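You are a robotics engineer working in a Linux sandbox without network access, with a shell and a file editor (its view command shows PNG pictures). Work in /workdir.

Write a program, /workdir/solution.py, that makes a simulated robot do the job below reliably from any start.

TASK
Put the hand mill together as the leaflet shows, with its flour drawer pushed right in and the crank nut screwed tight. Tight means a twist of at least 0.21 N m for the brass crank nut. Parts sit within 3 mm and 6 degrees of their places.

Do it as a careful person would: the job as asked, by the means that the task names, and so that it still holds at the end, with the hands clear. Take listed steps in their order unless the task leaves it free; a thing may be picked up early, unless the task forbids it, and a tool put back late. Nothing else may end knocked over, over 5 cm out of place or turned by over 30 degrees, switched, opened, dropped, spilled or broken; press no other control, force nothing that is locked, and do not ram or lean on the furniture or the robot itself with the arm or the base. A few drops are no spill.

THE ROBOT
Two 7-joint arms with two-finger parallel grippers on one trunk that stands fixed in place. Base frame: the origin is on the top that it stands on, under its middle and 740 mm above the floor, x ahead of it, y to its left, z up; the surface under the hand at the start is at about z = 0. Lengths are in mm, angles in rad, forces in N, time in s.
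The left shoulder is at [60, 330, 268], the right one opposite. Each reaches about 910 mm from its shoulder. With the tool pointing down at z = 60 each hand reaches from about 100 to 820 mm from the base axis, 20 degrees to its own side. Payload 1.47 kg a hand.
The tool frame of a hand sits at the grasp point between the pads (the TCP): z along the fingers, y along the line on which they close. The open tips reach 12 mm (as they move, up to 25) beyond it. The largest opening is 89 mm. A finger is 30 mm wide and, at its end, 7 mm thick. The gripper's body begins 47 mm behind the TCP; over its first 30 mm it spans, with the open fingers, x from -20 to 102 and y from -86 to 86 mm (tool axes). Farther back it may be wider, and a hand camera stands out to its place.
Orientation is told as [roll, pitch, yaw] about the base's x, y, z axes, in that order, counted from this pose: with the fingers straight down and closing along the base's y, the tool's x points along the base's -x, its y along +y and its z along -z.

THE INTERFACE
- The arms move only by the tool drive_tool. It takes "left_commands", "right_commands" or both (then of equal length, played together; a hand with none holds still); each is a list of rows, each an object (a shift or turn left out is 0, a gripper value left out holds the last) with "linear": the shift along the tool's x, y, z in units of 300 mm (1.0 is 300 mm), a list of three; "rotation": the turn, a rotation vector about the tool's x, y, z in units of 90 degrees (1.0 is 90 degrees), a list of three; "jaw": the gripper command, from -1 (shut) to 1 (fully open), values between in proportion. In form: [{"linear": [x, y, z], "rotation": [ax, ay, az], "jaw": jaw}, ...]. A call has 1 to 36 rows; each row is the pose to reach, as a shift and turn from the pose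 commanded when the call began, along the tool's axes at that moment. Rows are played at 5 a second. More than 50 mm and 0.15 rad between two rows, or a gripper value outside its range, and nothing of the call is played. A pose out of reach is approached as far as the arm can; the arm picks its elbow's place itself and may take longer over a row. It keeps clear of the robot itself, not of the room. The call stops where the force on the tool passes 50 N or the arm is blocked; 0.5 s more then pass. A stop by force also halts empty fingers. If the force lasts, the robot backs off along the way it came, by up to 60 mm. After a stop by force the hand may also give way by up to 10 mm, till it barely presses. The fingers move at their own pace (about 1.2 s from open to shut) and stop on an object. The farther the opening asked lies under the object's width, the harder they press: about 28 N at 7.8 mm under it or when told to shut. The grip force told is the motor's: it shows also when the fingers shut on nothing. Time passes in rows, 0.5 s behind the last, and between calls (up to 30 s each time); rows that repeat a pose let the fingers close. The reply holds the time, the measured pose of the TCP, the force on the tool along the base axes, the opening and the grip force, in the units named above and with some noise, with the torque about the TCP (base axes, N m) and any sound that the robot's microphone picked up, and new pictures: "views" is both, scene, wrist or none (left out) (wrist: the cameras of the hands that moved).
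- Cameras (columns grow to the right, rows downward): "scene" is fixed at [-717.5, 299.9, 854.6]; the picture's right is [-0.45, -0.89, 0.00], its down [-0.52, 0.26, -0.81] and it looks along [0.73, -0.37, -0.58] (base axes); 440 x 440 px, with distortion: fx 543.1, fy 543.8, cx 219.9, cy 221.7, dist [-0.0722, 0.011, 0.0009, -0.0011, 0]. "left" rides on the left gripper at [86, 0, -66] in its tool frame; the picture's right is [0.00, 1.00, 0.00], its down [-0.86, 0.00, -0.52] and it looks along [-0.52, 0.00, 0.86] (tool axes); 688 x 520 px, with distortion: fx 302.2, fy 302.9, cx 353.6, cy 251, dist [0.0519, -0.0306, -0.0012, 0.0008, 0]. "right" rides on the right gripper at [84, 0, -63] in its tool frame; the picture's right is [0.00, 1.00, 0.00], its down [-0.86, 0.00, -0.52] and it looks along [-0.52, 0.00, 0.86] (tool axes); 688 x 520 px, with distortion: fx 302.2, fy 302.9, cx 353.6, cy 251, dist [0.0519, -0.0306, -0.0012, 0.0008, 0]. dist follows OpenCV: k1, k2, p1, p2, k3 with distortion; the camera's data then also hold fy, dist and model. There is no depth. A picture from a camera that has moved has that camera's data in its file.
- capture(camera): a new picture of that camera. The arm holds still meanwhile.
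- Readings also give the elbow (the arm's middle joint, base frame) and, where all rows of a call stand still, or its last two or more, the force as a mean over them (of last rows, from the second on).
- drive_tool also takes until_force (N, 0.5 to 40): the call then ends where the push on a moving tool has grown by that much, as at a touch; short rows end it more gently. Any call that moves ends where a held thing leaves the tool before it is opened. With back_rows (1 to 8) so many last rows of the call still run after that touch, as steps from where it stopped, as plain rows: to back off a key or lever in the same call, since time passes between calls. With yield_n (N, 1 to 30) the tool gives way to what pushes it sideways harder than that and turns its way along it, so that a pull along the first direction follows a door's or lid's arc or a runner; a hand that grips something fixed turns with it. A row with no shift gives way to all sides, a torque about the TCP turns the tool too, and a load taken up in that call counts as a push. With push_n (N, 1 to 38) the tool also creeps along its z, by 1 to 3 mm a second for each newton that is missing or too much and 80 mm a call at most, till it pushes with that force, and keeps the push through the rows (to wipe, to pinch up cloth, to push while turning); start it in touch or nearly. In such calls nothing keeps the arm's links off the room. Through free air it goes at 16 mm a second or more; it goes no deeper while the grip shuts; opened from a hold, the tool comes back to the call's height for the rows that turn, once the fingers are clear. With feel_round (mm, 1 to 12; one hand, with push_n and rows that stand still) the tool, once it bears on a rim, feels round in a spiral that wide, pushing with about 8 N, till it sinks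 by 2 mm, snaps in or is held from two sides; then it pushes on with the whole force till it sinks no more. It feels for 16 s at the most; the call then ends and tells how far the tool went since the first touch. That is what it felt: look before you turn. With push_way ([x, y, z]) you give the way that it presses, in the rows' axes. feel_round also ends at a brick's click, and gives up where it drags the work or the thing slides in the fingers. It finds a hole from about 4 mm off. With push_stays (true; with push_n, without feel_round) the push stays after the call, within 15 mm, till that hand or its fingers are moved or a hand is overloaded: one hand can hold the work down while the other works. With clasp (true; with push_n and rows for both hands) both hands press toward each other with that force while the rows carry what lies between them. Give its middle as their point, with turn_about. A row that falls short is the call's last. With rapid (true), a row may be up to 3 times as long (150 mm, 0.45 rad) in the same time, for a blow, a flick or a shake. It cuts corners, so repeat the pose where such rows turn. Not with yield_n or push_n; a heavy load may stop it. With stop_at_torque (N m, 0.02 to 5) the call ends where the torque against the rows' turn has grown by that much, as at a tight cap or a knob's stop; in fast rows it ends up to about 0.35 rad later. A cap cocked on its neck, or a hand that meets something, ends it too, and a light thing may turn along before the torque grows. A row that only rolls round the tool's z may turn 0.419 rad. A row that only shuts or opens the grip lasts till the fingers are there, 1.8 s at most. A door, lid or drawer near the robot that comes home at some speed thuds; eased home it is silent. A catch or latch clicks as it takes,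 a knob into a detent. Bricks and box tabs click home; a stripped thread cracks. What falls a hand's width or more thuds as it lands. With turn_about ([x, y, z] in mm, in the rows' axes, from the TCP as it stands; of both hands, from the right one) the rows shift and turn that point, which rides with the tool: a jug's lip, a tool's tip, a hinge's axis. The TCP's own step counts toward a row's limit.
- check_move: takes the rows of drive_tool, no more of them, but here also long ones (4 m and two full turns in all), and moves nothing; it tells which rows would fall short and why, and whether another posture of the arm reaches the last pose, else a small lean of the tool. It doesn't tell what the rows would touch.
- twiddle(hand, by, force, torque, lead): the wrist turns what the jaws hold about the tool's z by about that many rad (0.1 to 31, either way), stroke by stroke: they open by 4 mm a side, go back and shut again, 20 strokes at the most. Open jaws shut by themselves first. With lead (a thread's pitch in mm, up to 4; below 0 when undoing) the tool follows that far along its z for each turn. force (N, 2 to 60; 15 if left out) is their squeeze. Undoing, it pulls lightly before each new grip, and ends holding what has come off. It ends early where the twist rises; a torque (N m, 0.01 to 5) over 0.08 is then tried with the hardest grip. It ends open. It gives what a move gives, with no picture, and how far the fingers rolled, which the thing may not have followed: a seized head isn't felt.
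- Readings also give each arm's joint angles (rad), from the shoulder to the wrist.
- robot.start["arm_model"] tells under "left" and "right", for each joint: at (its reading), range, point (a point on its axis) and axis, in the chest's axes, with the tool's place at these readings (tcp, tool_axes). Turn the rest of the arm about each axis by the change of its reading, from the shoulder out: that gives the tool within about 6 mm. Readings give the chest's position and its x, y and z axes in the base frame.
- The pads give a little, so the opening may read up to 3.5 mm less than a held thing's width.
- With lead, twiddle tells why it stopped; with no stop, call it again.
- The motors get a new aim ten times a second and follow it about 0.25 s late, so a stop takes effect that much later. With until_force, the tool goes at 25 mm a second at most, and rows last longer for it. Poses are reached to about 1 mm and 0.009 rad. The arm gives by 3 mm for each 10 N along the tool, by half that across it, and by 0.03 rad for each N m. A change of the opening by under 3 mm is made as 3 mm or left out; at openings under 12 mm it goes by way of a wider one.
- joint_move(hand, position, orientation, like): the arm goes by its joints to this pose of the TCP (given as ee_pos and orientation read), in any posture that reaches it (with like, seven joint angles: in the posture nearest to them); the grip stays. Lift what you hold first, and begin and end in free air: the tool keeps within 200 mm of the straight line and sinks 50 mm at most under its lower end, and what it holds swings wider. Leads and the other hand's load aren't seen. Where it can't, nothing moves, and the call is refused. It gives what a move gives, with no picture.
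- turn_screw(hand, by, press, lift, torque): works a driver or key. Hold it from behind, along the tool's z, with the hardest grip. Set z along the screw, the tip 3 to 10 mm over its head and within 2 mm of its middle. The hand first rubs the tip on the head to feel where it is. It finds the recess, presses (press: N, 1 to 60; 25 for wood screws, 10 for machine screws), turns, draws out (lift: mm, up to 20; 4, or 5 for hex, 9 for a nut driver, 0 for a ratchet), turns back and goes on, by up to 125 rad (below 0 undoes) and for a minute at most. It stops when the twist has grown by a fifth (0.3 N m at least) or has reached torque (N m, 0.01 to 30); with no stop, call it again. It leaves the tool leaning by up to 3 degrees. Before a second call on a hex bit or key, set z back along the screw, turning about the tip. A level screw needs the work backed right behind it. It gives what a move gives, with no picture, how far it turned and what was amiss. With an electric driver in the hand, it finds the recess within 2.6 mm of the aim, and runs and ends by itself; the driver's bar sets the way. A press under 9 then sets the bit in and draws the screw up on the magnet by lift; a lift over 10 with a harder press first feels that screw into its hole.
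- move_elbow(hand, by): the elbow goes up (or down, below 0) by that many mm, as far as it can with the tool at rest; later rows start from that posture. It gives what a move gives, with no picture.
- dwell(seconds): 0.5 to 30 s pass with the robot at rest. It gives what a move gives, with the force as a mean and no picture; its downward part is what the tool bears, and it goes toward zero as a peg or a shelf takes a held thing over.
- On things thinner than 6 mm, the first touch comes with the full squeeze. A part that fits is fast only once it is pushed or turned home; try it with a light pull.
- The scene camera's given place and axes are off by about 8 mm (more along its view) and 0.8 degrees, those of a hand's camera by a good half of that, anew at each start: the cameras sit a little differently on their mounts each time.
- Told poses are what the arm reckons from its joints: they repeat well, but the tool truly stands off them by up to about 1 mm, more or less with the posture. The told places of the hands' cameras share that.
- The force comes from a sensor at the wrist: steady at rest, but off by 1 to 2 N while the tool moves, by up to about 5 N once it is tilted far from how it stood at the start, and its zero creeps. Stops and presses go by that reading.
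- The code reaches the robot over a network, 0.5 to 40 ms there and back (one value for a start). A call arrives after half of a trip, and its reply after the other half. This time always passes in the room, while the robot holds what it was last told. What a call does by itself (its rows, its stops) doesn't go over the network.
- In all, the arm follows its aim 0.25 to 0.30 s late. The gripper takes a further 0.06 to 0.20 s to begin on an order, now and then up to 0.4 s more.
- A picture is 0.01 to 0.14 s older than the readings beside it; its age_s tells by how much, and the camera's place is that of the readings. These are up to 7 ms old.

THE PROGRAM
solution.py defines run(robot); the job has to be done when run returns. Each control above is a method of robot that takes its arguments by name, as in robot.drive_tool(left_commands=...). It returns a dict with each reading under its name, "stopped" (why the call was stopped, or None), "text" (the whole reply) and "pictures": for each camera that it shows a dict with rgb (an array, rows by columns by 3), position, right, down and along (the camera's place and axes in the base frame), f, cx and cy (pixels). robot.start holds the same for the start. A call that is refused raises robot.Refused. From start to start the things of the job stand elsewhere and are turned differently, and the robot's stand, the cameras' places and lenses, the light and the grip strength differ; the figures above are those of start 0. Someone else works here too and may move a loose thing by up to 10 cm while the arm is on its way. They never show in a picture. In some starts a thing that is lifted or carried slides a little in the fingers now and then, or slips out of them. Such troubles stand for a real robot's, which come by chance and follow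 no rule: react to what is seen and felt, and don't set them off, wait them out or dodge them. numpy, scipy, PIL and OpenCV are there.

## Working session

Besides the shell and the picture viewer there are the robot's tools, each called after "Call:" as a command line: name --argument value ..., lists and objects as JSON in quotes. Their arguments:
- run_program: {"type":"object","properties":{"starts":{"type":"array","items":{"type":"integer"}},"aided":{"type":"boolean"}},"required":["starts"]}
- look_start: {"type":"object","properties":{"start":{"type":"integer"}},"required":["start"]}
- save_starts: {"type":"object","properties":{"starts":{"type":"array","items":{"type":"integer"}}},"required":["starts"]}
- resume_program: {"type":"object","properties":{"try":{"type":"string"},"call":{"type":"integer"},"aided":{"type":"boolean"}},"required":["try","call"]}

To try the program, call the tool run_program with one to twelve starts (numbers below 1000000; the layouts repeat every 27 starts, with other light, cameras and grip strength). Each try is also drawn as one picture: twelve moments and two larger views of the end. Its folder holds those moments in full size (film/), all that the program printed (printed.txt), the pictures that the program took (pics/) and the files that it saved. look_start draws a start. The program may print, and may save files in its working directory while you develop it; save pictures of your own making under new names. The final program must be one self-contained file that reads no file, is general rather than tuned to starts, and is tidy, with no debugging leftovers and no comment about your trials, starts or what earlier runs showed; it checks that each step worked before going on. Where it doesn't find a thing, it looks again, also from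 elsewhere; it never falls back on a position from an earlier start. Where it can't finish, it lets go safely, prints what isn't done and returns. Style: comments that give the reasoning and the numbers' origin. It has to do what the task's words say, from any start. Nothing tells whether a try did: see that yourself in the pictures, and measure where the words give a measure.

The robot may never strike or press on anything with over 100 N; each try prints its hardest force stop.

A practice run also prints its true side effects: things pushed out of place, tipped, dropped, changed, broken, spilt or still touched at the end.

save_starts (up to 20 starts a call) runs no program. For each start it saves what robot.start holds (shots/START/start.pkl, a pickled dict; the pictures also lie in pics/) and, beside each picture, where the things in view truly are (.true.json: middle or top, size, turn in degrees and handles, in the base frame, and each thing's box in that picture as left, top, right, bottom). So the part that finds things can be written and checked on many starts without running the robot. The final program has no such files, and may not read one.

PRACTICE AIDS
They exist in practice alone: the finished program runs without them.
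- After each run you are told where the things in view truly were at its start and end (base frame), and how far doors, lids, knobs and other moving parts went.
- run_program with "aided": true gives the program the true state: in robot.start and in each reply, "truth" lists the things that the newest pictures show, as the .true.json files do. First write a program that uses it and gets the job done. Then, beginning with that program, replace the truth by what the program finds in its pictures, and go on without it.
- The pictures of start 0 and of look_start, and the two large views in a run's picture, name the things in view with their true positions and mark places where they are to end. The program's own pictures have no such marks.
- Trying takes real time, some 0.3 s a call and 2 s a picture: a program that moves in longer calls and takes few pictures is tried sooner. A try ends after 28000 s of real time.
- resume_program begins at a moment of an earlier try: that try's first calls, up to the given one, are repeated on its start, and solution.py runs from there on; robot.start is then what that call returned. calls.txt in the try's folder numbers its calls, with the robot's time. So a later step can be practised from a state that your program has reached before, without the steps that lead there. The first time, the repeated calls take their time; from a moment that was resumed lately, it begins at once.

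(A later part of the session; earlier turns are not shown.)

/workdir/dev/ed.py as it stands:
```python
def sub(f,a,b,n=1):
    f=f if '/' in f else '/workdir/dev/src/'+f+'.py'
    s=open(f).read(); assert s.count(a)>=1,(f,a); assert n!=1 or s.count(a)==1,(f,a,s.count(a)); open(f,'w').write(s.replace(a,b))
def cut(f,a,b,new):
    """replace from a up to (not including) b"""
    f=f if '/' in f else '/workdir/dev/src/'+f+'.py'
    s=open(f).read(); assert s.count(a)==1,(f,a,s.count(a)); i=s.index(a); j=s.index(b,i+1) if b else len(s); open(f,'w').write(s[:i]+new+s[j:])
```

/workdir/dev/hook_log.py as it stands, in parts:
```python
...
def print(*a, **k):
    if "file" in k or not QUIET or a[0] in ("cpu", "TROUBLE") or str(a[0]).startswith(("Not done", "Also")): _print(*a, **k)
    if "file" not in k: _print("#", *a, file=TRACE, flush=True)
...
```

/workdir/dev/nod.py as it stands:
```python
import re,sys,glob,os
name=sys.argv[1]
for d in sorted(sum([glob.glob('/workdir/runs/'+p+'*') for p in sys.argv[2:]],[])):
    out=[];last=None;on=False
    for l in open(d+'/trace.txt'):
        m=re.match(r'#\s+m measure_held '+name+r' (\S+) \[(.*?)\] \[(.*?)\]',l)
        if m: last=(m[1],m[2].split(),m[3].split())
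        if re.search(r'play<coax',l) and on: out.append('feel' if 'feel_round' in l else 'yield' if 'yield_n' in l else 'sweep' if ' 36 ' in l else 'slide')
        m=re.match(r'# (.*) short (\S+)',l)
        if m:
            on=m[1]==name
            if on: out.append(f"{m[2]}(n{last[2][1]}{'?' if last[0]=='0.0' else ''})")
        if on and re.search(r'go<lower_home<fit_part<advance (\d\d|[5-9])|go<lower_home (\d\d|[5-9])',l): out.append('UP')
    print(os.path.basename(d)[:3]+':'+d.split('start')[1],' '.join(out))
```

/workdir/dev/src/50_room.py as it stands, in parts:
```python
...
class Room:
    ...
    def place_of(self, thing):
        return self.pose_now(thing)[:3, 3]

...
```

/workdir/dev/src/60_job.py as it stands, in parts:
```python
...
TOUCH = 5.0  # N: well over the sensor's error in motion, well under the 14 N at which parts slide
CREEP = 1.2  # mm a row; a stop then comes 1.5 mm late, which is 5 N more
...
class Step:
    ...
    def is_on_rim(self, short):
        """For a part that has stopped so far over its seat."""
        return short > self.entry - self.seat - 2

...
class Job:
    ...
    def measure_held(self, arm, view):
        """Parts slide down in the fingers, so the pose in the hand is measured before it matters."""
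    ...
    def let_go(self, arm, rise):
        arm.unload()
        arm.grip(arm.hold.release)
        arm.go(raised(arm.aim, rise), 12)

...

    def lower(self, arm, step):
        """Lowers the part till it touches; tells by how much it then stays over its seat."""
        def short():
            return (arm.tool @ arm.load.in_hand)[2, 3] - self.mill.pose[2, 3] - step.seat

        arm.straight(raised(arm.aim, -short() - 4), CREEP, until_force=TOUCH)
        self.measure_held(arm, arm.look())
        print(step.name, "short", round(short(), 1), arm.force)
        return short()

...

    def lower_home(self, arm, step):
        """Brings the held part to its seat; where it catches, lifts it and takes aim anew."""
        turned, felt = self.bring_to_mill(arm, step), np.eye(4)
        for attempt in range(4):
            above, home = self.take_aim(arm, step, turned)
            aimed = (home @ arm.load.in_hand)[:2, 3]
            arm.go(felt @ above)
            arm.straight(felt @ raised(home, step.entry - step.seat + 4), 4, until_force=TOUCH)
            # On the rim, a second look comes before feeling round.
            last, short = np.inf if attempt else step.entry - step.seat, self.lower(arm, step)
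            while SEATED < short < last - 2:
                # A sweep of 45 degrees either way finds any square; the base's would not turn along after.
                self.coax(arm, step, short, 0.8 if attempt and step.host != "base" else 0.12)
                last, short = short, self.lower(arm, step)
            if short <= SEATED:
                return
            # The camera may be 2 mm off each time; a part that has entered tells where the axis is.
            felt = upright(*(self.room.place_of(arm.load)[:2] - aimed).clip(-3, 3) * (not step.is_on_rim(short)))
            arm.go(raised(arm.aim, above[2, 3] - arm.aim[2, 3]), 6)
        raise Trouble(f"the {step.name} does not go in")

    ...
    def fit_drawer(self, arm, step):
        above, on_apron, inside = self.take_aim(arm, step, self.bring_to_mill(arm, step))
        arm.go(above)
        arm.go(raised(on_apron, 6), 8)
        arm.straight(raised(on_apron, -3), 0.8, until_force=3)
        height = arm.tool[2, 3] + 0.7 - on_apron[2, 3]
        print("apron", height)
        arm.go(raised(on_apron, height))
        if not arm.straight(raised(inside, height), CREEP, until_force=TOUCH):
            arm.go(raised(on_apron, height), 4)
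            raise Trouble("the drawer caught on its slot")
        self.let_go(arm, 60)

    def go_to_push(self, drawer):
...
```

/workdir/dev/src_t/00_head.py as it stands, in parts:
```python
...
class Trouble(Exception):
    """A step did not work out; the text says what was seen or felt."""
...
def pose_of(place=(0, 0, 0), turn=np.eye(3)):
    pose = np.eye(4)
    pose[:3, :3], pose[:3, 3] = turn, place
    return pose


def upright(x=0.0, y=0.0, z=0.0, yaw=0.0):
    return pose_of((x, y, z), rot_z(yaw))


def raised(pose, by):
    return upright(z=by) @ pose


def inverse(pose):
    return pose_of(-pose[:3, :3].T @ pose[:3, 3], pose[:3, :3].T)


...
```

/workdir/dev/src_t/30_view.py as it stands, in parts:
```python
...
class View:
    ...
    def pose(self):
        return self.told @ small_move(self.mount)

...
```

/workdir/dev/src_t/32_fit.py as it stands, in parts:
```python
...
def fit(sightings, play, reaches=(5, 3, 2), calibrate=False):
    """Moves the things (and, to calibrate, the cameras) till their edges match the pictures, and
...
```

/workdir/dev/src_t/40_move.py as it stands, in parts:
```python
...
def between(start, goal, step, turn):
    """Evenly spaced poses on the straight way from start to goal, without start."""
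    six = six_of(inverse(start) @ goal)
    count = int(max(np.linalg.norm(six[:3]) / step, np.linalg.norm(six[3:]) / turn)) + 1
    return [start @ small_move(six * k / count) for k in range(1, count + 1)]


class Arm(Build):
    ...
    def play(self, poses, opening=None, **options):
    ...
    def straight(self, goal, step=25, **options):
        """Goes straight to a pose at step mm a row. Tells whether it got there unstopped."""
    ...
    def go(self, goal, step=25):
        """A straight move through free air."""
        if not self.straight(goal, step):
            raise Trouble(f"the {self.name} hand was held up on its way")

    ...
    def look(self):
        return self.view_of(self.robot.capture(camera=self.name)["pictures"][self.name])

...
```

```bash
cd /workdir/dev; cat tr.sh; d=$(ls -d /workdir/runs/038*start108*); n=$(grep -n "plan casing" $d/trace.txt | head -1 | cut -d: -f1); sed -n "$n,\$p" $d/trace.txt | grep -v "leg<" | head -75 | cut -c1-260
```

```text
#!/bin/bash
# tr.sh RUN:START [regex]  : comment lines, stops and push texts
d=$(ls -d /workdir/runs/*${1/:/_start}); grep -E "${2:-^#|stopped|TEXT|Error|Trouble}" $d/trace.txt | sed -E "s/right joints allow[^|]*//; s/left joints allow[^|]*//; s/ +/ /g; s/the commanded pose[^{]*//; s/play<straight<//; s/\{'until_force': [0-9.]+\}//" | cut -c1-${3:-210}
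# plan casing (np.float64(2.7), 'right', np.float64(0.2), array([ 1.22,  0.16, -0.08,  2.19, -0.09,  0.98, -0.38])) False
130 t=249.7 r play<grip<pick<fetch 1  aim [ 207.3 -232.4  158.1] off [-0.3 -0.2 -0.1] [ 7.  1. -0.] F [-0.3  0.3 -0.2] M [-0.05 -0.03  0.  ] w 88.9  
#   m check casing 0.99 [ 0.8 -0.9  0.1] [-0.  0.  0.]
134 t=254.0 r play<straight<go<close_on 1  aim [255.1  50.  110. ] off [0.1 0.1 0.4] [ 1. -2.  3.] F [-0.4 -0.1  0.3] M [ 0.03 -0.05  0.02] w 88.9  
135 t=257.8 r play<straight<close_on<pick 16 {'until_force': 5.0} aim [255.1  50.   48.6] off [-0.2  0.2 -0.2] [ 1. -4.  3.] F [-0.6  0.2  0.3] M [-0.02 -0.08  0.03] w 88.9  
136 t=259.5 r play<grip<close_on<pick 1  aim [255.1  50.   48.6] off [-0.2  0.2 -0.6] [ 1. -2.  3.] F [-0.5  0.4  0.3] M [-0.02 -0.1   0.04] w 83.2  
137 t=261.7 r play<straight<go<pick 8  aim [255.1  50.  110. ] off [-0.2  0.4  0. ] [ 1. -2.  3.] F [-0.5 -0.1 -0.7] M [ 0.01 -0.06  0.01] w 83.2  
#   m measure_held casing 0.78 [ 1.2 -0.6 -0.3] [ 0.  0. -0.]
#   m measure_held casing 0.72 [-0.2 -0.   0. ] [ 0. -0. -0.]
#   m check base 0.98 [0.  0.  0.6] [ 0.  0. -0.]
146 t=269.4 r play<straight<go<lower_home 1  aim [ 205.9 -236.9  209. ] off [-0.4 -0.3  0.4] [ 1.  0. -3.] F [ 0.   0.  -0.7] M [0.01 0.01 0.  ] w 83.2  
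147 t=271.6 r play<straight<lower_home<fit_part 8 {'until_force': 5.0} aim [ 205.5 -236.7  179. ] off [-0.3  0.2 -0.4] [ 1.  0. -1.] F [-0.5  0.2 -0.4] M [-0.03 -0.08  0.02] w 83.2  
148 t=279.3 r play<straight<lower<lower_home 36 {'until_force': 5.0} aim [ 205.5 -236.7  136.3] off [-0.5 -0.3 -0.3] [ 1.  0. -3.] F [-0.4 -0.4 -0.6] M [ 0.06 -0.06  0.01] w 83.2  
149 t=283.8 r play<straight<lower<lower_home 25 {'until_force': 5.0} aim [ 205.5 -236.7  106.6] off [-1.7 -0.6 -9.8] [ 2.  1. -3.] F [-0.3  1.6  0.7] M [-0.03 -0.1   0.03] w 83.2 stopped in row 20 (right hand): touch 
#   m measure_held casing 0.76 [ 0.1  0.1 -0. ] [-0.   -0.03  0.  ]
# casing short 5.6 [-0.3  1.6  0.7]
151 t=286.4 r play<coax<lower_home<fit_part 10 {'push_n': 8, 'yield_n': 2, 'push_way': [0.1996492978749009, 0.004899316678672515, 0.9798551701930958]} aim [ 205.5 -236.1  116.5] off [ 2.2 -0.9  1.5] [-3. -1.  2.] F [1.2 1.1 5. ] M [-0.08  0.04  0.02] w 83.2  
   TEXT t: 286.4 | right joints allow a turn about the tool's z of: [4.014, -4.189]
152 t=287.4 r play<straight<lower<lower_home 7 {'until_force': 5.0} aim [ 206.6 -234.3  106.9] off [-1.3 -0.1 -7.3] [ 0.  1. -0.] F [ 2.2 -1.   1. ] M [ 0.04 -0.08  0.  ] w 83.2 stopped in row 2 (right hand): touch 
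#   m measure_held casing 0.55 [-0.5  0.   0.1] [-0.   -0.05  0.  ]
# casing short 3.7 [ 2.2 -1.   1. ]
154 t=291.2 r play<straight<go<lower_home 16  aim [ 206.7 -234.1  209. ] off [-1.4 -1.2  0.1] [ 2. -0. -2.] F [-0.4 -0.1 -0.9] M [-0.02 -0.05  0.  ] w 83.2  
#   m measure_held casing 0.81 [ 1.1 -0.2 -0.3] [ 0.    0.02 -0.  ]
#   m check base 0.98 [-0.1  0.3 -0.1] [0. 0. 0.]
156 t=292.2 r play<straight<go<lower_home 1  aim [ 203.5 -237.2  208.7] off [-0.6  0.1  0.5] [-1. -1.  4.] F [-0.3 -0.2 -0.8] M [ 0.03 -0.03  0.01] w 83.2  
157 t=294.3 r play<straight<lower_home<fit_part 8 {'until_force': 5.0} aim [ 203.2 -237.1  178.7] off [-1.  -0.5  0.5] [-1. -3.  4.] F [-0.1 -0.3 -0.7] M [0.03 0.   0.  ] w 83.2  
158 t=302.1 r play<straight<lower<lower_home 36 {'until_force': 5.0} aim [ 203.2 -237.1  135.7] off [-1.5 -0.5  0.5] [-1. -1.  3.] F [-0.1 -0.1 -0.7] M [ 0.   -0.02  0.  ] w 83.2  
159 t=306.3 r play<straight<lower<lower_home 24 {'until_force': 5.0} aim [ 203.2 -237.1  107.1] off [ -1.8  -1.  -11.2] [-1. -1.  3.] F [ 0.2  0.2 -0.9] M [ 0.   -0.05  0.  ] w 83.2 stopped in row 18 (right hand): touch 
#   m measure_held casing 0.87 [ 0.5 -0.  -0.1] [-0.   -0.04  0.  ]
# casing short 7.7 [ 0.2  0.2 -0.9]
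161 t=308.9 r play<coax<lower_home<fit_part 10 {'push_n': 8, 'yield_n': 2, 'push_way': [0.147460292759923, 0.006923419293640903, 0.9890437443937665]} aim [ 202.6 -236.4  118.4] off [2.6 0.3 2.9] [2. 0. 3.] F [2.1 2.4 5.4] M [-0.09 -0.03  0.01] w 83.2  
   TEXT t: 308.9 | right joints allow a turn about the tool's z of: [3.665, -4.189]
162 t=310.1 r play<straight<lower<lower_home 8 {'until_force': 5.0} aim [ 204.6 -235.5  106.7] off [-0.8 -0.1 -8. ] [-1. -0. -4.] F [-0.2  0.2  0.8] M [ 0.02 -0.1   0.01] w 83.2 stopped in row 4 (right hand): touch 
#   m measure_held casing 0.0 [-0.  0. -0.] [0. 0. 0.]
#   m measure_held casing 0.85 [ 0.6 -0.1 -0.4] [-0.   -0.07  0.  ]
# casing short 4.6 [-0.2  0.2  0.8]
164 t=312.8 r play<coax<lower_home<fit_part 10 {'push_n': 8, 'yield_n': 2, 'push_way': [0.14746029275992295, 0.008901491616869733, 0.9890279194775811]} aim [ 204.9 -235.3  114.7] off [ 0.1 -0.1  0.1] [-2.  0.  2.] F [ 0.8 -1.4  6.4] M [-0.02 -0.04  0.02] w 83.
   TEXT t: 312.8 | right joints allow a turn about the tool's z of: [3.665, -4.189]
165 t=313.9 r play<straight<lower<lower_home 8 {'until_force': 5.0} aim [ 204.9 -235.2  106.1] off [-1.3 -0.1 -8.4] [-0. -0. -2.] F [-0.1 -0.1  1.2] M [-0.01 -0.07  0.  ] w 83.2 stopped in row 3 (right hand): touch 
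#   m measure_held casing 0.85 [-0.1  0.  -0.1] [ 0.  0. -0.]
# casing short 4.7 [-0.1 -0.1  1.2]
167 t=317.7 r play<straight<go<lower_home 16  aim [ 204.9 -235.2  208.7] off [-1.   0.1  0.2] [-0. -2.  0.] F [-0.4 -0.1 -0.6] M [ 0.01 -0.06 -0.01] w 83.2  
#   m measure_held casing 0.88 [ 0.1 -0.  -0.1] [ 0.  0. -0.]
#   m check base 0.94 [0.1 0.1 0.1] [ 0.  0. -0.]
169 t=318.6 r play<straight<go<lower_home 1  aim [ 201.1 -238.5  208.3] off [-0.   0.1  0.2] [ 2. -2.  1.] F [-0.4 -0.4 -0.8] M [ 0.05 -0.05 -0.01] w 83.2  
170 t=320.8 r play<straight<lower_home<fit_part 8 {'until_force': 5.0} aim [ 201.  -238.4  178.3] off [-0.5 -0.1  0.4] [ 0. -4.  1.] F [-0.1 -0.1 -0.6] M [ 0.   -0.02  0.  ] w 83.2  
171 t=328.6 r play<straight<lower<lower_home 36 {'until_force': 5.0} aim [ 201.  -238.4  135.3] off [-0.4 -0.2  0.2] [ 2. -4.  1.] F [-0.3 -0.2 -1. ] M [ 0.02 -0.08 -0.01] w 83.2  
172 t=332.4 r play<straight<lower<lower_home 24 {'until_force': 5.0} aim [ 201.  -238.4  106.7] off [ -0.5  -0.5 -11.2] [ 2. -4.  1.] F [-0.4  0.2  0.2] M [ 0.03 -0.06  0.  ] w 83.2 stopped in row 17 (right hand): touch 
#   m measure_held casing 0.84 [ 0.2 -0.  -0.1] [-0.   -0.01  0.  ]
# casing short 7.7 [-0.4  0.2  0.2]
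174 t=335.0 r play<coax<lower_home<fit_part 10 {'push_n': 8, 'yield_n': 2, 'push_way': [0.04498481403766024, 0.013985370525985637, 0.9988897716551356]} aim [ 200.8 -238.1  117.9] off [ 1.9 -0.1  1.9] [-2. -1.  1.] F [1.4 1.2 6.2] M [-0.07  0.01  0.02] w 83.2  
   TEXT t: 335.0 | right joints allow a turn about the tool's z of: [2.793, -4.014]
175 t=336.4 r play<straight<lower<lower_home 9 {'until_force': 5.0} aim [ 202.3 -237.   106.2] off [ 0.4  0.1 -9.4] [ 2.  8. -1.] F [ 2.9  2.4 -0.7] M [ 0.09 -0.22  0.01] w 82.8 stopped in row 4 (right hand): touch 
#   m measure_held casing 0.0 [-0.  0. -0.] [0. 0. 0.]
#   m measure_held casing 0.0 [-0.  0. -0.] [0. 0. 0.]
# casing short 5.4 [ 2.9  2.4 -0.7]
177 t=339.1 r play<coax<lower_home<fit_part 10 {'push_n': 8, 'yield_n': 2, 'push_way': [0.037990855326937044, 0.013989436217571002, 0.999180159223472]} aim [ 203.1 -236.8  115.6] off [ 1.1 -0.4  1.5] [ -0. -18.  -2.] F [1.6 2.4 5.4] M [ 0.04 -0.09 -0.04] w 82.
   TEXT t: 339.1 | right joints allow a turn about the tool's z of: [2.793, -4.014]
178 t=340.1 r play<straight<lower<lower_home 7 {'until_force': 5.0} aim [ 203.8 -235.9  106.2] off [-0.5 -0.2 -8. ] [-2. -0.  0.] F [ 2.2 -1.   0.6] M [ 0.02 -0.07  0.01] w 82.8 stopped in row 2 (right hand): touch 
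#   m measure_held casing 0.0 [-0.  0. -0.] [0. 0. 0.]
#   m measure_held casing 0.83 [ 0.8  0.  -0.5] [ 0.   -0.09  0.  ]
# casing short 4.7 [ 2.2 -1.   0.6]
180 t=344.0 r play<straight<go<lower_home 16  aim [ 203.7 -235.8  208.3] off [-1.  -0.5  0.2] [ 2. -2.  0.] F [-0.3 -0.4 -1. ] M [ 0.04 -0.02  0.  ] w 82.8  
#   m measure_held casing 0.83 [ 0.   0.  -0.1] [ 0.    0.01 -0.  ]
#   m check base 0.94 [-0.1 -0.1  0.2] [0. 0. 0.]
182 t=344.9 r play<straight<go<lower_home 1  aim [ 200.  -238.7  207.8] off [-0.2 -0.2 -0.1] [-3. -3. -1.] F [-0.5  0.  -0.5] M [-0.02 -0.05  0.  ] w 82.8  
183 t=347.1 r play<straight<lower_home<fit_part 8 {'until_force': 5.0} aim [ 200.  -238.5  177.8] off [-1.  -0.5  0.1] [-3. -4. -1.] F [-0.4 -0.4 -0.6] M [ 0.06 -0.04  0.01] w 82.8  
184 t=354.9 r play<straight<lower<lower_home 36 {'until_force': 5.0} aim [ 200.  -238.5  134.7] off [-0.6 -0.6 -0.3] [-3. -4. -1.] F [-0.1 -0.1 -0.6] M [ 0.02 -0.05  0.01] w 82.8  
185 t=358.9 r play<straight<lower<lower_home 24 {'until_force': 5.0} aim [ 200.  -238.5  105.9] off [  0.4  -0.5 -11.4] [-1. -4. -1.] F [0.6 0.2 0.1] M [ 0.02 -0.04  0.01] w 82.8 stopped in row 18 (right hand): touch 
#   m measure_held casing 0.82 [ 0.2  0.  -0.1] [-0.   -0.01  0.  ]
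# casing short 7.6 [0.6 0.2 0.1]
187 t=361.5 r play<coax<lower_home<fit_part 10 {'push_n': 8, 'yield_n': 2, 'push_way': [-0.045983779049605, 0.008990358307943465, 0.9989017296620384]} aim [ 199.7 -238.2  117.3] off [1.6 0.3 2.2] [1. 0. 2.] F [ 1.5 -0.7  4.2] M [0.02 0.06 0.02] w 82.8  
   TEXT t: 361.5 | right joints allow a turn about the tool's z of: [2.443, -2.618]
188 t=362.6 r play<straight<lower<lower_home 8 {'until_force': 5.0} aim [ 201.3 -237.5  105.7] off [ 0.9 -0.1 -9.1] [2. 8. 1.] F [ 2.9  2.1 -2.4] M [ 0.12 -0.16  0.03] w 82.8 stopped in row 3 (right hand): touch 
#   m measure_held casing 0.0 [ 0.  0. -0.] [0. 0. 0.]
```

```bash
cd /workdir/dev; export OMP_NUM_THREADS=1; python3 nod.py cover 037 038 | cut -c1-150; for s in 037:17 038:109; do d=$(ls -d /workdir/runs/*${s/:/_start}); n=$(grep -n "caught on its slot" $d/trace.txt | head -1 | cut -d: -f1); echo == $s; sed -n "$((n-12)),$((n))p" $d/trace.txt | cut -c1-230; grep -n "apron\|plan drawer" $d/trace.txt; done; grep -h "# apron" /workdir/runs/03[678]*/trace.txt | awk '{printf "%.1f ", $3}'
```

```text
037:15 -0.4(n-0.01)
037:17 4.1(n-0.02) yield 3.4(n-0.) UP 1.8(n0.04)
037:21 2.7(n-0.06)
037:25 3.8(n0.02) yield -0.4(n-0.02)
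037:26 -0.3(n-0.)
037:5 3.5(n0.01) yield 0.4(n-0.01)
038:108 -0.1(n-0.)
038:109 0.1(n-0.)
038:110 0.5(n-0.)
038:111 0.3(n-0.)
038:112 1.0(n-0.)
038:114 -0.2(n-0.)
038:115 0.5(n-0.01)
038:116 0.4(n0.)
038:117 
038:118 0.2(n-0.)
038:119 0.7(n-0.)
== 037:17
202 t=378.5 r leg<leg<leg<<genexpr> 0  aim [ 198.1 -314.8  131. ] off [ 0.1 -0.2  0.2] [ 2. -1.  1.] F [-0.1  0.  -0.1] M [ 0.03 -0.04  0.  ] w 56.0  
203 t=379.4 r leg<<genexpr><try_travel<bring 0  aim [ 198.1 -314.8  101. ] off [0.8 0.3 0.4] [ 3. -1. -1.] F [ 0.   0.  -0.1] M [ 0.03 -0.02  0.  ] w 56.0  
#   m measure_held drawer 0.0 [-0.  0.  0.] [0. 0. 0.]
#   m measure_held drawer 0.73 [-0.6  0.1  5. ] [ 0. -0. -0.]
#   m check base 0.88 [ 1.3  1.3 -0.1] [0. 0. 0.]
205 t=380.3 r play<straight<go<fit_drawer 1  aim [ 201.3 -314.   105.7] off [ 0.2  0.4 -0.4] [ 2. -6. -3.] F [-0.1 -0.2 -0.4] M [ 0.05 -0.02 -0.01] w 56.0  
206 t=382.3 r play<straight<go<fit_drawer 6  aim [ 201.4 -314.    61.7] off [0.3 0.3 0.3] [-1. -0. -4.] F [-0.1 -0.3 -0.1] M [ 0.06 -0.03 -0.02] w 56.0  
207 t=385.2 r play<straight<fit_drawer<advance 12 {'until_force': 3} aim [ 201.4 -314.    52.7] off [ 0.9 -0.2 -1.9] [ 0. -2. -2.] F [-0.2 -0.5  0.8] M [ 0.04 -0.1  -0.03] w 56.0 stopped in row 12 (right hand): touch 
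# apron -0.18737814806459596
208 t=385.9 r play<straight<go<fit_drawer 1  aim [ 201.4 -314.    55.5] off [0.3 1.  0.1] [-1. -0. -4.] F [-0.1 -0.2 -0.3] M [ 0.04 -0.04 -0.01] w 56.0  
209 t=387.8 r play<straight<fit_drawer<advance 15 {'until_force': 5.0} aim [ 213.7 -302.3   55.5] off [12.7  0.8  6.4] [ 0.  4. -6.] F [-0.8 -0.5  0.4] M [ 0.02 -0.08  0.04] w 56.0 stopped in row 7 (right hand): touch 
210 t=388.5 r play<straight<go<fit_drawer 1  aim [ 201.4 -314.    55.5] off [-0.   0.2 -1.3] [-2.  2.  9.] F [ 0.1 -0.1 -0.2] M [ 0.03 -0.02 -0.02] w 56.0  
# TROUBLE drawer the drawer caught on its slot
20:# plan drawer (np.float64(5.5), 'right', np.float64(0.4), array([ 0.82, -0.25, -0.03,  2.66,  0.36,  1.02, -2.48])) False
53:# plan drawer (np.float64(2.0), 'left', np.float64(0.26), array([-0.58,  0.34, -0.93,  2.24,  0.71,  0.54,  2.63])) False
117:# plan drawer None drawer
141:# plan drawer (np.float64(9.0), 'right', np.float64(0.4), array([ 2.23, -0.24, -0.23,  2.8 ,  2.42, -0.73, -0.95])) drawer
172:# plan drawer (np.float64(9.9), 'right', np.float64(0.4), array([ 2.53, -0.29, -0.5 ,  2.83,  2.32, -0.77, -0.88])) drawer
196:# plan drawer (np.float64(6.7), 'right', np.float64(0.4), array([ 1.93, -0.47, -0.97,  2.68, -0.16,  1.08, -2.37])) False
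225:# apron -0.18737814806459596
256:# plan drawer (np.float64(8.8), 'right', np.float64(0.4), array([ 2.23, -0.24, -0.23,  2.8 ,  2.42, -0.73, -0.95])) drawer
294:# plan drawer (np.float64(5.5), 'right', np.float64(0.4), array([ 0.97,  0.74,  0.18,  1.43,  0.28,  0.74, -1.07])) False
329:# apron -0.20317717490773646
== 038:109
35 t=79.7 r leg<leg<leg<leg 0  aim [507.6  62.  216.6] off [0.1 0.1 0.1] [-2. -4. -1.] F [ 0.   0.  -0.5] M [ 0.01 -0.01 -0.01] w 55.9  
36 t=80.7 r leg<leg<<genexpr><try_travel 0  aim [510.   65.  155.9] off [-0.1  0.3  0.3] [-1. -4. -2.] F [ 0.  -0.1 -1. ] M [ 0.02 -0.01 -0.01] w 55.9  
37 t=81.6 r leg<leg<<genexpr><try_travel 0  aim [507.6  62.   96.6] off [0.4 0.3 0.1] [ 1. -4. -3.] F [-0.2 -0.2 -0.9] M [ 0.03 -0.02  0.  ] w 55.9  
#   m measure_held drawer 0.8 [ 0.3 -0.3 -0.3] [-0.  0. -0.]
#   m check base 1.0 [-0.8  0.3  0.1] [-0.  0.  0.]
39 t=83.0 r play<straight<go<fit_drawer 1  aim [506.5  61.6  96.5] off [0.3 0.3 0.1] [-5. -1.  2.] F [ 0.   0.  -0.6] M [ 0.01 -0.01 -0.01] w 55.9  
40 t=92.1 r play<straight<go<fit_drawer 6  aim [506.5  61.5  52.5] off [ 0.1  0.3 -0.1] [-5. -1.  2.] F [-0.1  0.2 -0.8] M [-0.03 -0.03 -0.02] w 55.9  
41 t=101.8 r play<straight<fit_drawer<advance 12 {'until_force': 3} aim [506.5  61.5  43.5] off [ 0.8  0.1 -4.1] [-5. -1.  2.] F [ 0.2 -0.3 -0.7] M [ 0.04  0.03 -0.01] w 55.9 stopped in row 8 (right hand): touch 
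# apron 1.8499334884144574
42 t=102.5 r play<straight<go<fit_drawer 1  aim [506.5  61.5  48.3] off [-0.   0.3  0.1] [ 6.  1. -7.] F [ 0.2 -0.2 -0.7] M [ 0.04  0.03 -0.01] w 55.9  
43 t=104.6 r play<straight<fit_drawer<advance 15 {'until_force': 5.0} aim [493.1  72.   48.3] off [14.3 -0.2  3.1] [ 6.  1. -7.] F [ 0.7 -0.5 -0.6] M [ 0.01 -0.01  0.01] w 55.9 stopped in row 8 (right hand): touch 
44 t=105.5 r play<straight<go<fit_drawer 1  aim [506.5  61.5  48.3] off [-0.2 -0.1  0.3] [-5. -1.  4.] F [ 0.2 -0.1 -0.6] M [ 0.03  0.03 -0.01] w 55.9  
# TROUBLE drawer the drawer caught on its slot
20:# plan drawer (np.float64(1.8), 'right', np.float64(0.2), array([ 0.99,  0.83,  0.29,  1.25, -0.09,  0.94, -0.73])) False
47:# apron 1.8499334884144574
81:# plan drawer (np.float64(3.2), 'right', np.float64(0.0), array([ 1.2 ,  0.53,  0.  ,  1.67, -0.  ,  0.95, -0.76])) False
103:# apron 1.1138942203235729
0.7 -0.2 -0.2 1.4 0.7 0.8 1.9 1.2 1.8 1.1 1.3 1.1 0.6 1.7 0.3 1.1 0.9 0.6 1.9 
```

```bash
cd /workdir/dev; d=$(ls -d /workdir/runs/038*start115); n=$(grep -n "not right in" $d/trace.txt | head -1 | cut -d: -f1); sed -n "$((n-24)),$((n+45))p" $d/trace.txt | grep -v "leg<" | cut -c1-230;  grep -h "# pushed" /workdir/runs/03[678]*/trace.txt | awk '{printf "%.1f ", $3}'
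```

```text
#   m check base 0.97 [ 0.4  1.9 -0.2] [ 0.  0. -0.]
93 t=167.9 r play<straight<go<fit_drawer 1  aim [ 225.7 -233.4  100.2] off [-0.5  0.1  0.3] [-2.  3. -2.] F [-0.1  0.7  0.2] M [-0.12  0.   -0.02] w 56.0  
94 t=169.7 r play<straight<go<fit_drawer 6  aim [ 225.7 -233.3   56.2] off [-0.   0.2  0.1] [-2.  5. -2.] F [-0.5  0.4  0. ] M [-0.06 -0.07 -0.02] w 56.0  
95 t=172.3 r play<straight<fit_drawer<advance 12 {'until_force': 3} aim [ 225.7 -233.3   47.2] off [-0.5 -0.2 -2.5] [-2.  3. -2.] F [-0.4  0.5  1. ] M [-0.07 -0.03 -0.01] w 56.0 stopped in row 11 (right hand): touch 
# apron 0.28088456550484864
96 t=173.1 r play<straight<go<fit_drawer 1  aim [ 225.7 -233.3   50.5] off [-0.4 -0.3 -0.4] [-2. -6. -2.] F [-0.7  0.4  0.2] M [-0.07 -0.08 -0.03] w 56.0  
97 t=176.7 r play<straight<fit_drawer<advance 15 {'until_force': 5.0} aim [ 234.4 -218.7   50.5] off [-0.3 -0.  -0.3] [-2. -4. -2.] F [-0.2  0.6  0.2] M [-0.09 -0.02 -0.02] w 56.0  
98 t=183.9 r play<grip<let_go<fit_drawer 1  aim [ 234.4 -218.7   50.5] off [-0.3 -0.  -0.3] [-2. -4. -2.] F [-0.5  0.6  0.5] M [-0.1  -0.05 -0.03] w 64.8  
99 t=191.6 r play<straight<go<let_go 6  aim [ 234.4 -218.7  110.5] off [ 0.5  0.3 -0.3] [-2. -6. -2.] F [-0.3  0.3  0.1] M [-0.05 -0.04 -0.02] w 64.8  
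100 t=195.6 r play<grip<go_to_push<push_drawer 1  aim [ 234.4 -218.7  110.5] off [ 0.5  0.4 -0.1] [-2. -4. -2.] F [-0.4  0.3  0.1] M [-0.04 -0.05 -0.01] w 12.5  
#   m check base 0.97 [-0.1 -0.6  0.1] [ 0.  0. -0.]
106 t=202.4 r play<straight<go<push_drawer 1  aim [ 211.3 -257.6  129.3] off [-0.4 -0.3 -0.5] [4. 1. 0.] F [ 0.3 -0.6  0.1] M [ 0.08  0.05 -0.03] w 12.5  
107 t=205.8 r play<straight<push_drawer<advance 14 {'until_force': 5.0} aim [ 211.3 -257.6   74.3] off [-0.1 -0.1  0.3] [4. 1. 0.] F [ 0.3 -0.4  0.5] M [ 0.08  0.04 -0.02] w 12.5  
108 t=208.5 r play<straight<push_drawer<advance 21 {'until_force': 5.0} aim [ 236.4 -215.    74.4] off [26.  -0.3 10.2] [4. 1. 0.] F [ 0.1 -0.2  0.3] M [ 0.05  0.02 -0.01] w 12.5 stopped in row 11 (right hand): touch 
109 t=209.3 r play<straight<go<push_drawer 1  aim [ 219.5 -244.4   75.1] off [-0.3  0.3  0.9] [-1. -2.  0.] F [ 0.3 -0.4  0.2] M [ 0.07  0.06 -0.03] w 12.5  
110 t=210.4 r play<straight<go<push_drawer 3  aim [ 219.5 -244.4  130.1] off [-0.3  0.4 -0.4] [-0. -4.  0.] F [ 0.1 -0.6  0.6] M [ 0.11  0.01 -0.02] w 12.5  
#   m check base 1.0 [-0.5  0.2  0.2] [-0. -0.  0.]
# pushed -40.143096818829434
#   m push_drawer drawer 0.0 [0. 0. 0.] [0. 0. 0.]
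# drawer sits [  -0.   -110.34   15.      0.      0.      0.  ]
# TROUBLE drawer the drawer is not right in
112 t=212.1 r play<grip<recover<_recover2 1  aim [ 219.5 -244.4  130.1] off [-0.1  0.5  0.9] [-5. -2. -1.] F [ 0.2 -0.6  0.3] M [ 0.11  0.02 -0.03] w 65.3  
113 t=214.4 r play<rise<recover<_recover2 4 {'until_force': 15} aim [ 219.5 -244.4  175.1] off [-0.6  0.2  0.9] [-5. -2. -1.] F [ 0.4 -0.6  0.4] M [ 0.1   0.04 -0.03] w 65.3  
#   m check base 0.87 [ 0.5 -0.6  0.1] [-0.  0. -0.]
#   m check runner stone 0.91 [0.8 0.2 0.4] [-0. -0. -0.]
#   m check casing 0.64 [-1.7 -1.1 -0. ] [ 0. -0.  0.]
#   m check nut 0.97 [ 1.6  0.6 -0.5] [0. 0. 0.]
# TROUBLE ->  drawer [ 232. -224.   15.] err [ 0. -1. -0.] tilt 1/0 call 121
122 t=225.5 r play<grip<go_to_push<push_drawer 1  aim [ 219.7 -243.7  174.3] off [-0.1 -0.6  0.3] [ 1.  0. -0.] F [ 0.3 -0.4  0.5] M [ 0.08  0.03 -0.02] w 12.0  
#   m check base 0.97 [-0.2  0.5 -0.2] [ 0. -0.  0.]
125 t=232.5 r play<straight<go<push_drawer 1  aim [ 220.8 -241.8  129.4] off [ 0.6 -0.1 -0.1] [3. 0. 4.] F [ 0.4 -0.1  0.4] M [ 0.04  0.06 -0.02] w 12.0  
126 t=235.9 r play<straight<push_drawer<advance 14 {'until_force': 5.0} aim [ 220.8 -241.8   74.4] off [-0.   0.6  0.1] [1. 0. 4.] F [ 0.1 -0.5  0.6] M [ 0.1   0.01 -0.02] w 12.0  
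127 t=239.3 r play<straight<push_drawer<advance 14 {'until_force': 5.0} aim [ 236.6 -214.9   74.4] off [ 0.5 -0.1 -0.1] [3. 0. 4.] F [ 0.  -0.5  0.6] M [ 0.07  0.01 -0.01] w 12.0  
128 t=242.3 r play<straight<push_drawer<advance 16 {'until_force': 5.0} aim [ 246.2 -198.5   74.4] off [ 7.  -0.5  2.6] [1. 1. 6.] F [-0.2 -1.7  1.3] M [ 0.03  0.02 -0.01] w 12.0 stopped in row 13 (right hand): touch 
129 t=243.1 r play<straight<go<push_drawer 1  aim [ 239.8 -210.4   74.8] off [0.  0.2 0. ] [-1. -1. -2.] F [ 0.2 -0.2  0.6] M [0.05 0.02 0.  ] w 12.0  
130 t=244.2 r play<straight<go<push_drawer 3  aim [ 239.8 -210.4  129.8] off [-0.   0.3  0.6] [ 1. -3. -2.] F [ 0.2 -0.5  0.1] M [ 0.08  0.03 -0.02] w 12.0  
#   m check base 0.96 [ 0.  -0.5 -0. ] [-0. -0. -0.]
# pushed 0.04131514923886925
#   m push_drawer drawer 0.0 [0. 0. 0.] [0. 0. 0.]
# drawer sits [  0.  -70.2  15.    0.    0.    0. ]
# plan bed stone (np.float64(1.4), 'left', np.float64(0.0), array([-0.81,  0.26,  0.01,  2.07, -0.  ,  0.81,  0.15])) False
136 t=254.0 l play<grip<pick<fetch 1  aim [-126.4  552.2  335. ] off [-0.4 -0.3  0.4] [ 0. -2.  1.] F [-0.1  0.  -0.1] M [ 0.   -0.03 -0.01] w 73.9  
#   m check bed stone 0.97 [-1.6  0.2 -1.3] [ 0.   -0.   -0.01]
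144 t=266.8 l play<straight<go<close_on 1  aim [410.1 -30.8 110. ] off [-0.1 -0.   0. ] [ 3.  2. -4.] F [-0.3  0.1  0.1] M [ 0.   -0.05 -0.01] w 73.9  
145 t=271.4 l play<straight<close_on<pick 20 {'until_force': 5.0} aim [410.1 -30.8  31.2] off [-0.5  0.1 -0.1] [ 3. -0. -4.] F [-0.1  0.   0.1] M [ 0.01 -0.02 -0.01] w 73.9  
146 t=273.3 l play<grip<close_on<pick 1  aim [410.1 -30.8  31.2] off [-0.6 -0.  -0.2] [ 5. -0. -1.] F [ 0.1 -0.1  0.2] M [ 0.05 -0.03 -0.03] w 57.9  
147 t=275.9 l play<straight<go<pick 10  aim [410.1 -30.8 110. ] off [-0.2 -0.2 -0.5] [ 4. -0. -1.] F [-0.1  0.  -1.4] M [ 0.01 -0.02 -0.01] w 57.9  
#   m measure_held bed stone 0.93 [0.4 0.7 0.5] [-0.   -0.01  0.  ]
-1.7 3.4 0.4 0.1 -0.0 -2.2 0.4 0.9 1.0 -0.2 0.2 0.0 -40.1 0.0 -1.6 -0.3 -0.2 0.9 
```

```bash
cd /workdir/dev; cp -r src src_v10; cat ed.py; cat hook_inject.py; cat > e.py <<'EOF'
from ed import *
cut('60_job', '    def lower(self, arm, step):', '    def lower_home(self, arm, step):', '''    def short(self, arm, step):
        """By how much the held part stands over its seat."""
        return self.room.place_of(arm.load)[2] - self.mill.pose[2, 3] - step.seat

    def lower(self, arm, step):
        """Lowers the part till it touches; tells by how much it then stays over its seat."""
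        arm.straight(raised(arm.aim, -self.short(arm, step) - 4), CREEP, until_force=TOUCH)
        self.measure_held(arm, arm.look())
        print(step.name, "short", round(self.short(arm, step), 1), arm.force)
        return self.short(arm, step)

    def coax(self, arm, step, short, sweep):
        """Helps on a part that has stopped short of its seat."""
        def press(poses, force, **options):
            arm.play(poses, push_n=force, push_way=(arm.aim[:3, :3].T @ [0, 0, -1]).tolist(), **options)

        if step.is_on_rim(short):
            press([arm.aim] * 4, 9, feel_round=4)
            return
        if -8 < short - step.square < 3:
            # Its square may be turned off the socket, and stand on it or in its chamfer.
            axis = upright(*self.room.place_of(arm.load))
            angles = sweep * np.sin(np.linspace(0, 2 * np.pi, 37)[1:])
            press([axis @ upright(yaw=angle) @ inverse(axis) @ arm.aim for angle in angles], 5)
        # It may rub on one side of a close fit.
        before, along_pads = arm.aim, np.cross(arm.aim[:3, 1], [0, 0, 1])
        press([arm.aim] * 10, 8, yield_n=2)
        drift = (arm.aim - before)[:3, 3] @ along_pads
        if step.name in ("casing", "cover") and self.short(arm, step) > 1.8 and abs(drift) > 0.5:
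            # A wide part rather nods in the fingers, about the edge that has caught. The hand has
            # drifted away from that edge; going on that way drags it free, and a push levels it.
            press(between(arm.aim, pose_of(3 * np.sign(drift) * along_pads) @ arm.aim, 0.4, 1), 4)
            press([arm.aim] * 10, 8, yield_n=2)

''')
sub('60_job', '''        arm.go(raised(on_apron, height))
        if not arm.straight(raised(inside, height), CREEP, until_force=TOUCH):
            arm.go(raised(on_apron, height), 4)
            raise Trouble("the drawer caught on its slot")
        self.let_go(arm, 60)
''', '''        # The slot leaves the drawer about as much room as the camera may be off by.
        for aside, up in ((0, 0), (1.2, 0), (-1.2, 0), (0, 1), (0, -0.8)):
            nudge = pose_of(self.mill.pose[:3, :3] @ [aside, 0, height + up])
            arm.go(nudge @ on_apron)
            if arm.straight(nudge @ inside, CREEP, until_force=TOUCH):
                self.let_go(arm, 60)
                return
            arm.go(nudge @ on_apron, 4)
        raise Trouble("the drawer caught on its slot")
''')
EOF
python3 e.py; grep -n "def place_of" -A4 src/50_room.py; grep -n "def pose_now" -A4 src/50_room.py
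cat > hook_bias.py <<'EOF'
_take_aim = Job.take_aim
_BIASED = set()
def _take_aim2(self, arm, step, turned):
    way = _take_aim(self, arm, step, turned)
    if step.name in ("casing", "cover") and step.name not in _BIASED:
        _BIASED.add(step.name)
        sign = 1 if int(self.mill.pose[0, 3]) % 2 else -1
        by = sign * (1.8 if step.name == "casing" else 3.0) * np.cross(way[0][:3, 1], [0, 0, 1])
        print("TROUBLE", "bias", step.name, sign)
        way = [pose_of(by) @ p for p in way]
    return way
Job.take_aim = _take_aim2
EOF
./build.sh log bias
```

```text
def sub(f,a,b,n=1):
    f=f if '/' in f else '/workdir/dev/src/'+f+'.py'
    s=open(f).read(); assert s.count(a)>=1,(f,a); assert n!=1 or s.count(a)==1,(f,a,s.count(a)); open(f,'w').write(s.replace(a,b))
def cut(f,a,b,new):
    """replace from a up to (not including) b"""
    f=f if '/' in f else '/workdir/dev/src/'+f+'.py'
    s=open(f).read(); assert s.count(a)==1,(f,a,s.count(a)); i=s.index(a); j=s.index(b,i+1) if b else len(s); open(f,'w').write(s[:i]+new+s[j:])

INJECT = set("__PARTS__".split(","))
_pick = Job.pick
_rng = []
def _pick2(self, thing, plan):
    ok = _pick(self, thing, plan)
    rb = self.room.robot
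    if not _rng: _rng.append(np.random.default_rng(int(abs(rb.start["left_ee_pos"][0] * 1000 + rb.start["pictures"]["left"]["rgb"].sum()))))
    rng = _rng[0]
    if not ok or thing.name.split()[0] not in INJECT or thing.name != CURRENT[0]: return ok
    INJECT.discard(thing.name.split()[0])
    arm, room = plan.arm, self.room
    mid = np.array([0, 0, thing.height / 2]); cl = arm.clearance(); here = room.place_of(thing)
    for _ in range(400):
        P = np.r_[(here + rng.random() * (self.mill.pose[:3, 3] - here))[:2] + rng.normal(0, 60, 2), rng.uniform(70, 150)]
        if not 180 < P[0] < 560 or abs(P[1]) > 400 or np.linalg.norm(P[:2] - self.mill.pose[:2, 3]) < 110: continue
        R = rot_z(rng.uniform(0, 7)) @ rot_y(rng.uniform(1.0, 2.0) * (thing.name != "shaft")) @ rot_z(rng.uniform(0, 7)) @ DOWN[:3, :3]
        p = cl.best_posture([pose_of(P - R @ carried(thing.in_hand, mid), R)])
        if p and p[0] < 3 and arm.try_travel(p[1]): break
    at = room.place_of(thing); arm.unload(); arm.grip(OPEN); arm.straight(arm.aim @ upright(z=-60)); rb.dwell(seconds=2)
    TRUTH.pop([n for n, v in TRUE_NAMES.items() if v[0] == thing.name][0], None)
    raise Trouble(f"INJECTED at {at.round()}", thing)
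Job.pick = _pick2
CURRENT = [None]
_persist = Job.persist
def _persist2(self, step):
    CURRENT[0] = step.name
    return _persist(self, step)
Job.persist = _persist2
82:    def place_of(self, thing):
83-        return self.pose_now(thing)[:3, 3]
84-
85-    # --- Measuring ---------------------------------------------------------------------------
86-
79:    def pose_now(self, thing):
80-        return self.holder_of(thing).tool @ thing.in_hand if thing.held else thing.pose
81-
82-    def place_of(self, thing):
83-        return self.pose_now(thing)[:3, 3]
2918 solution.py
```

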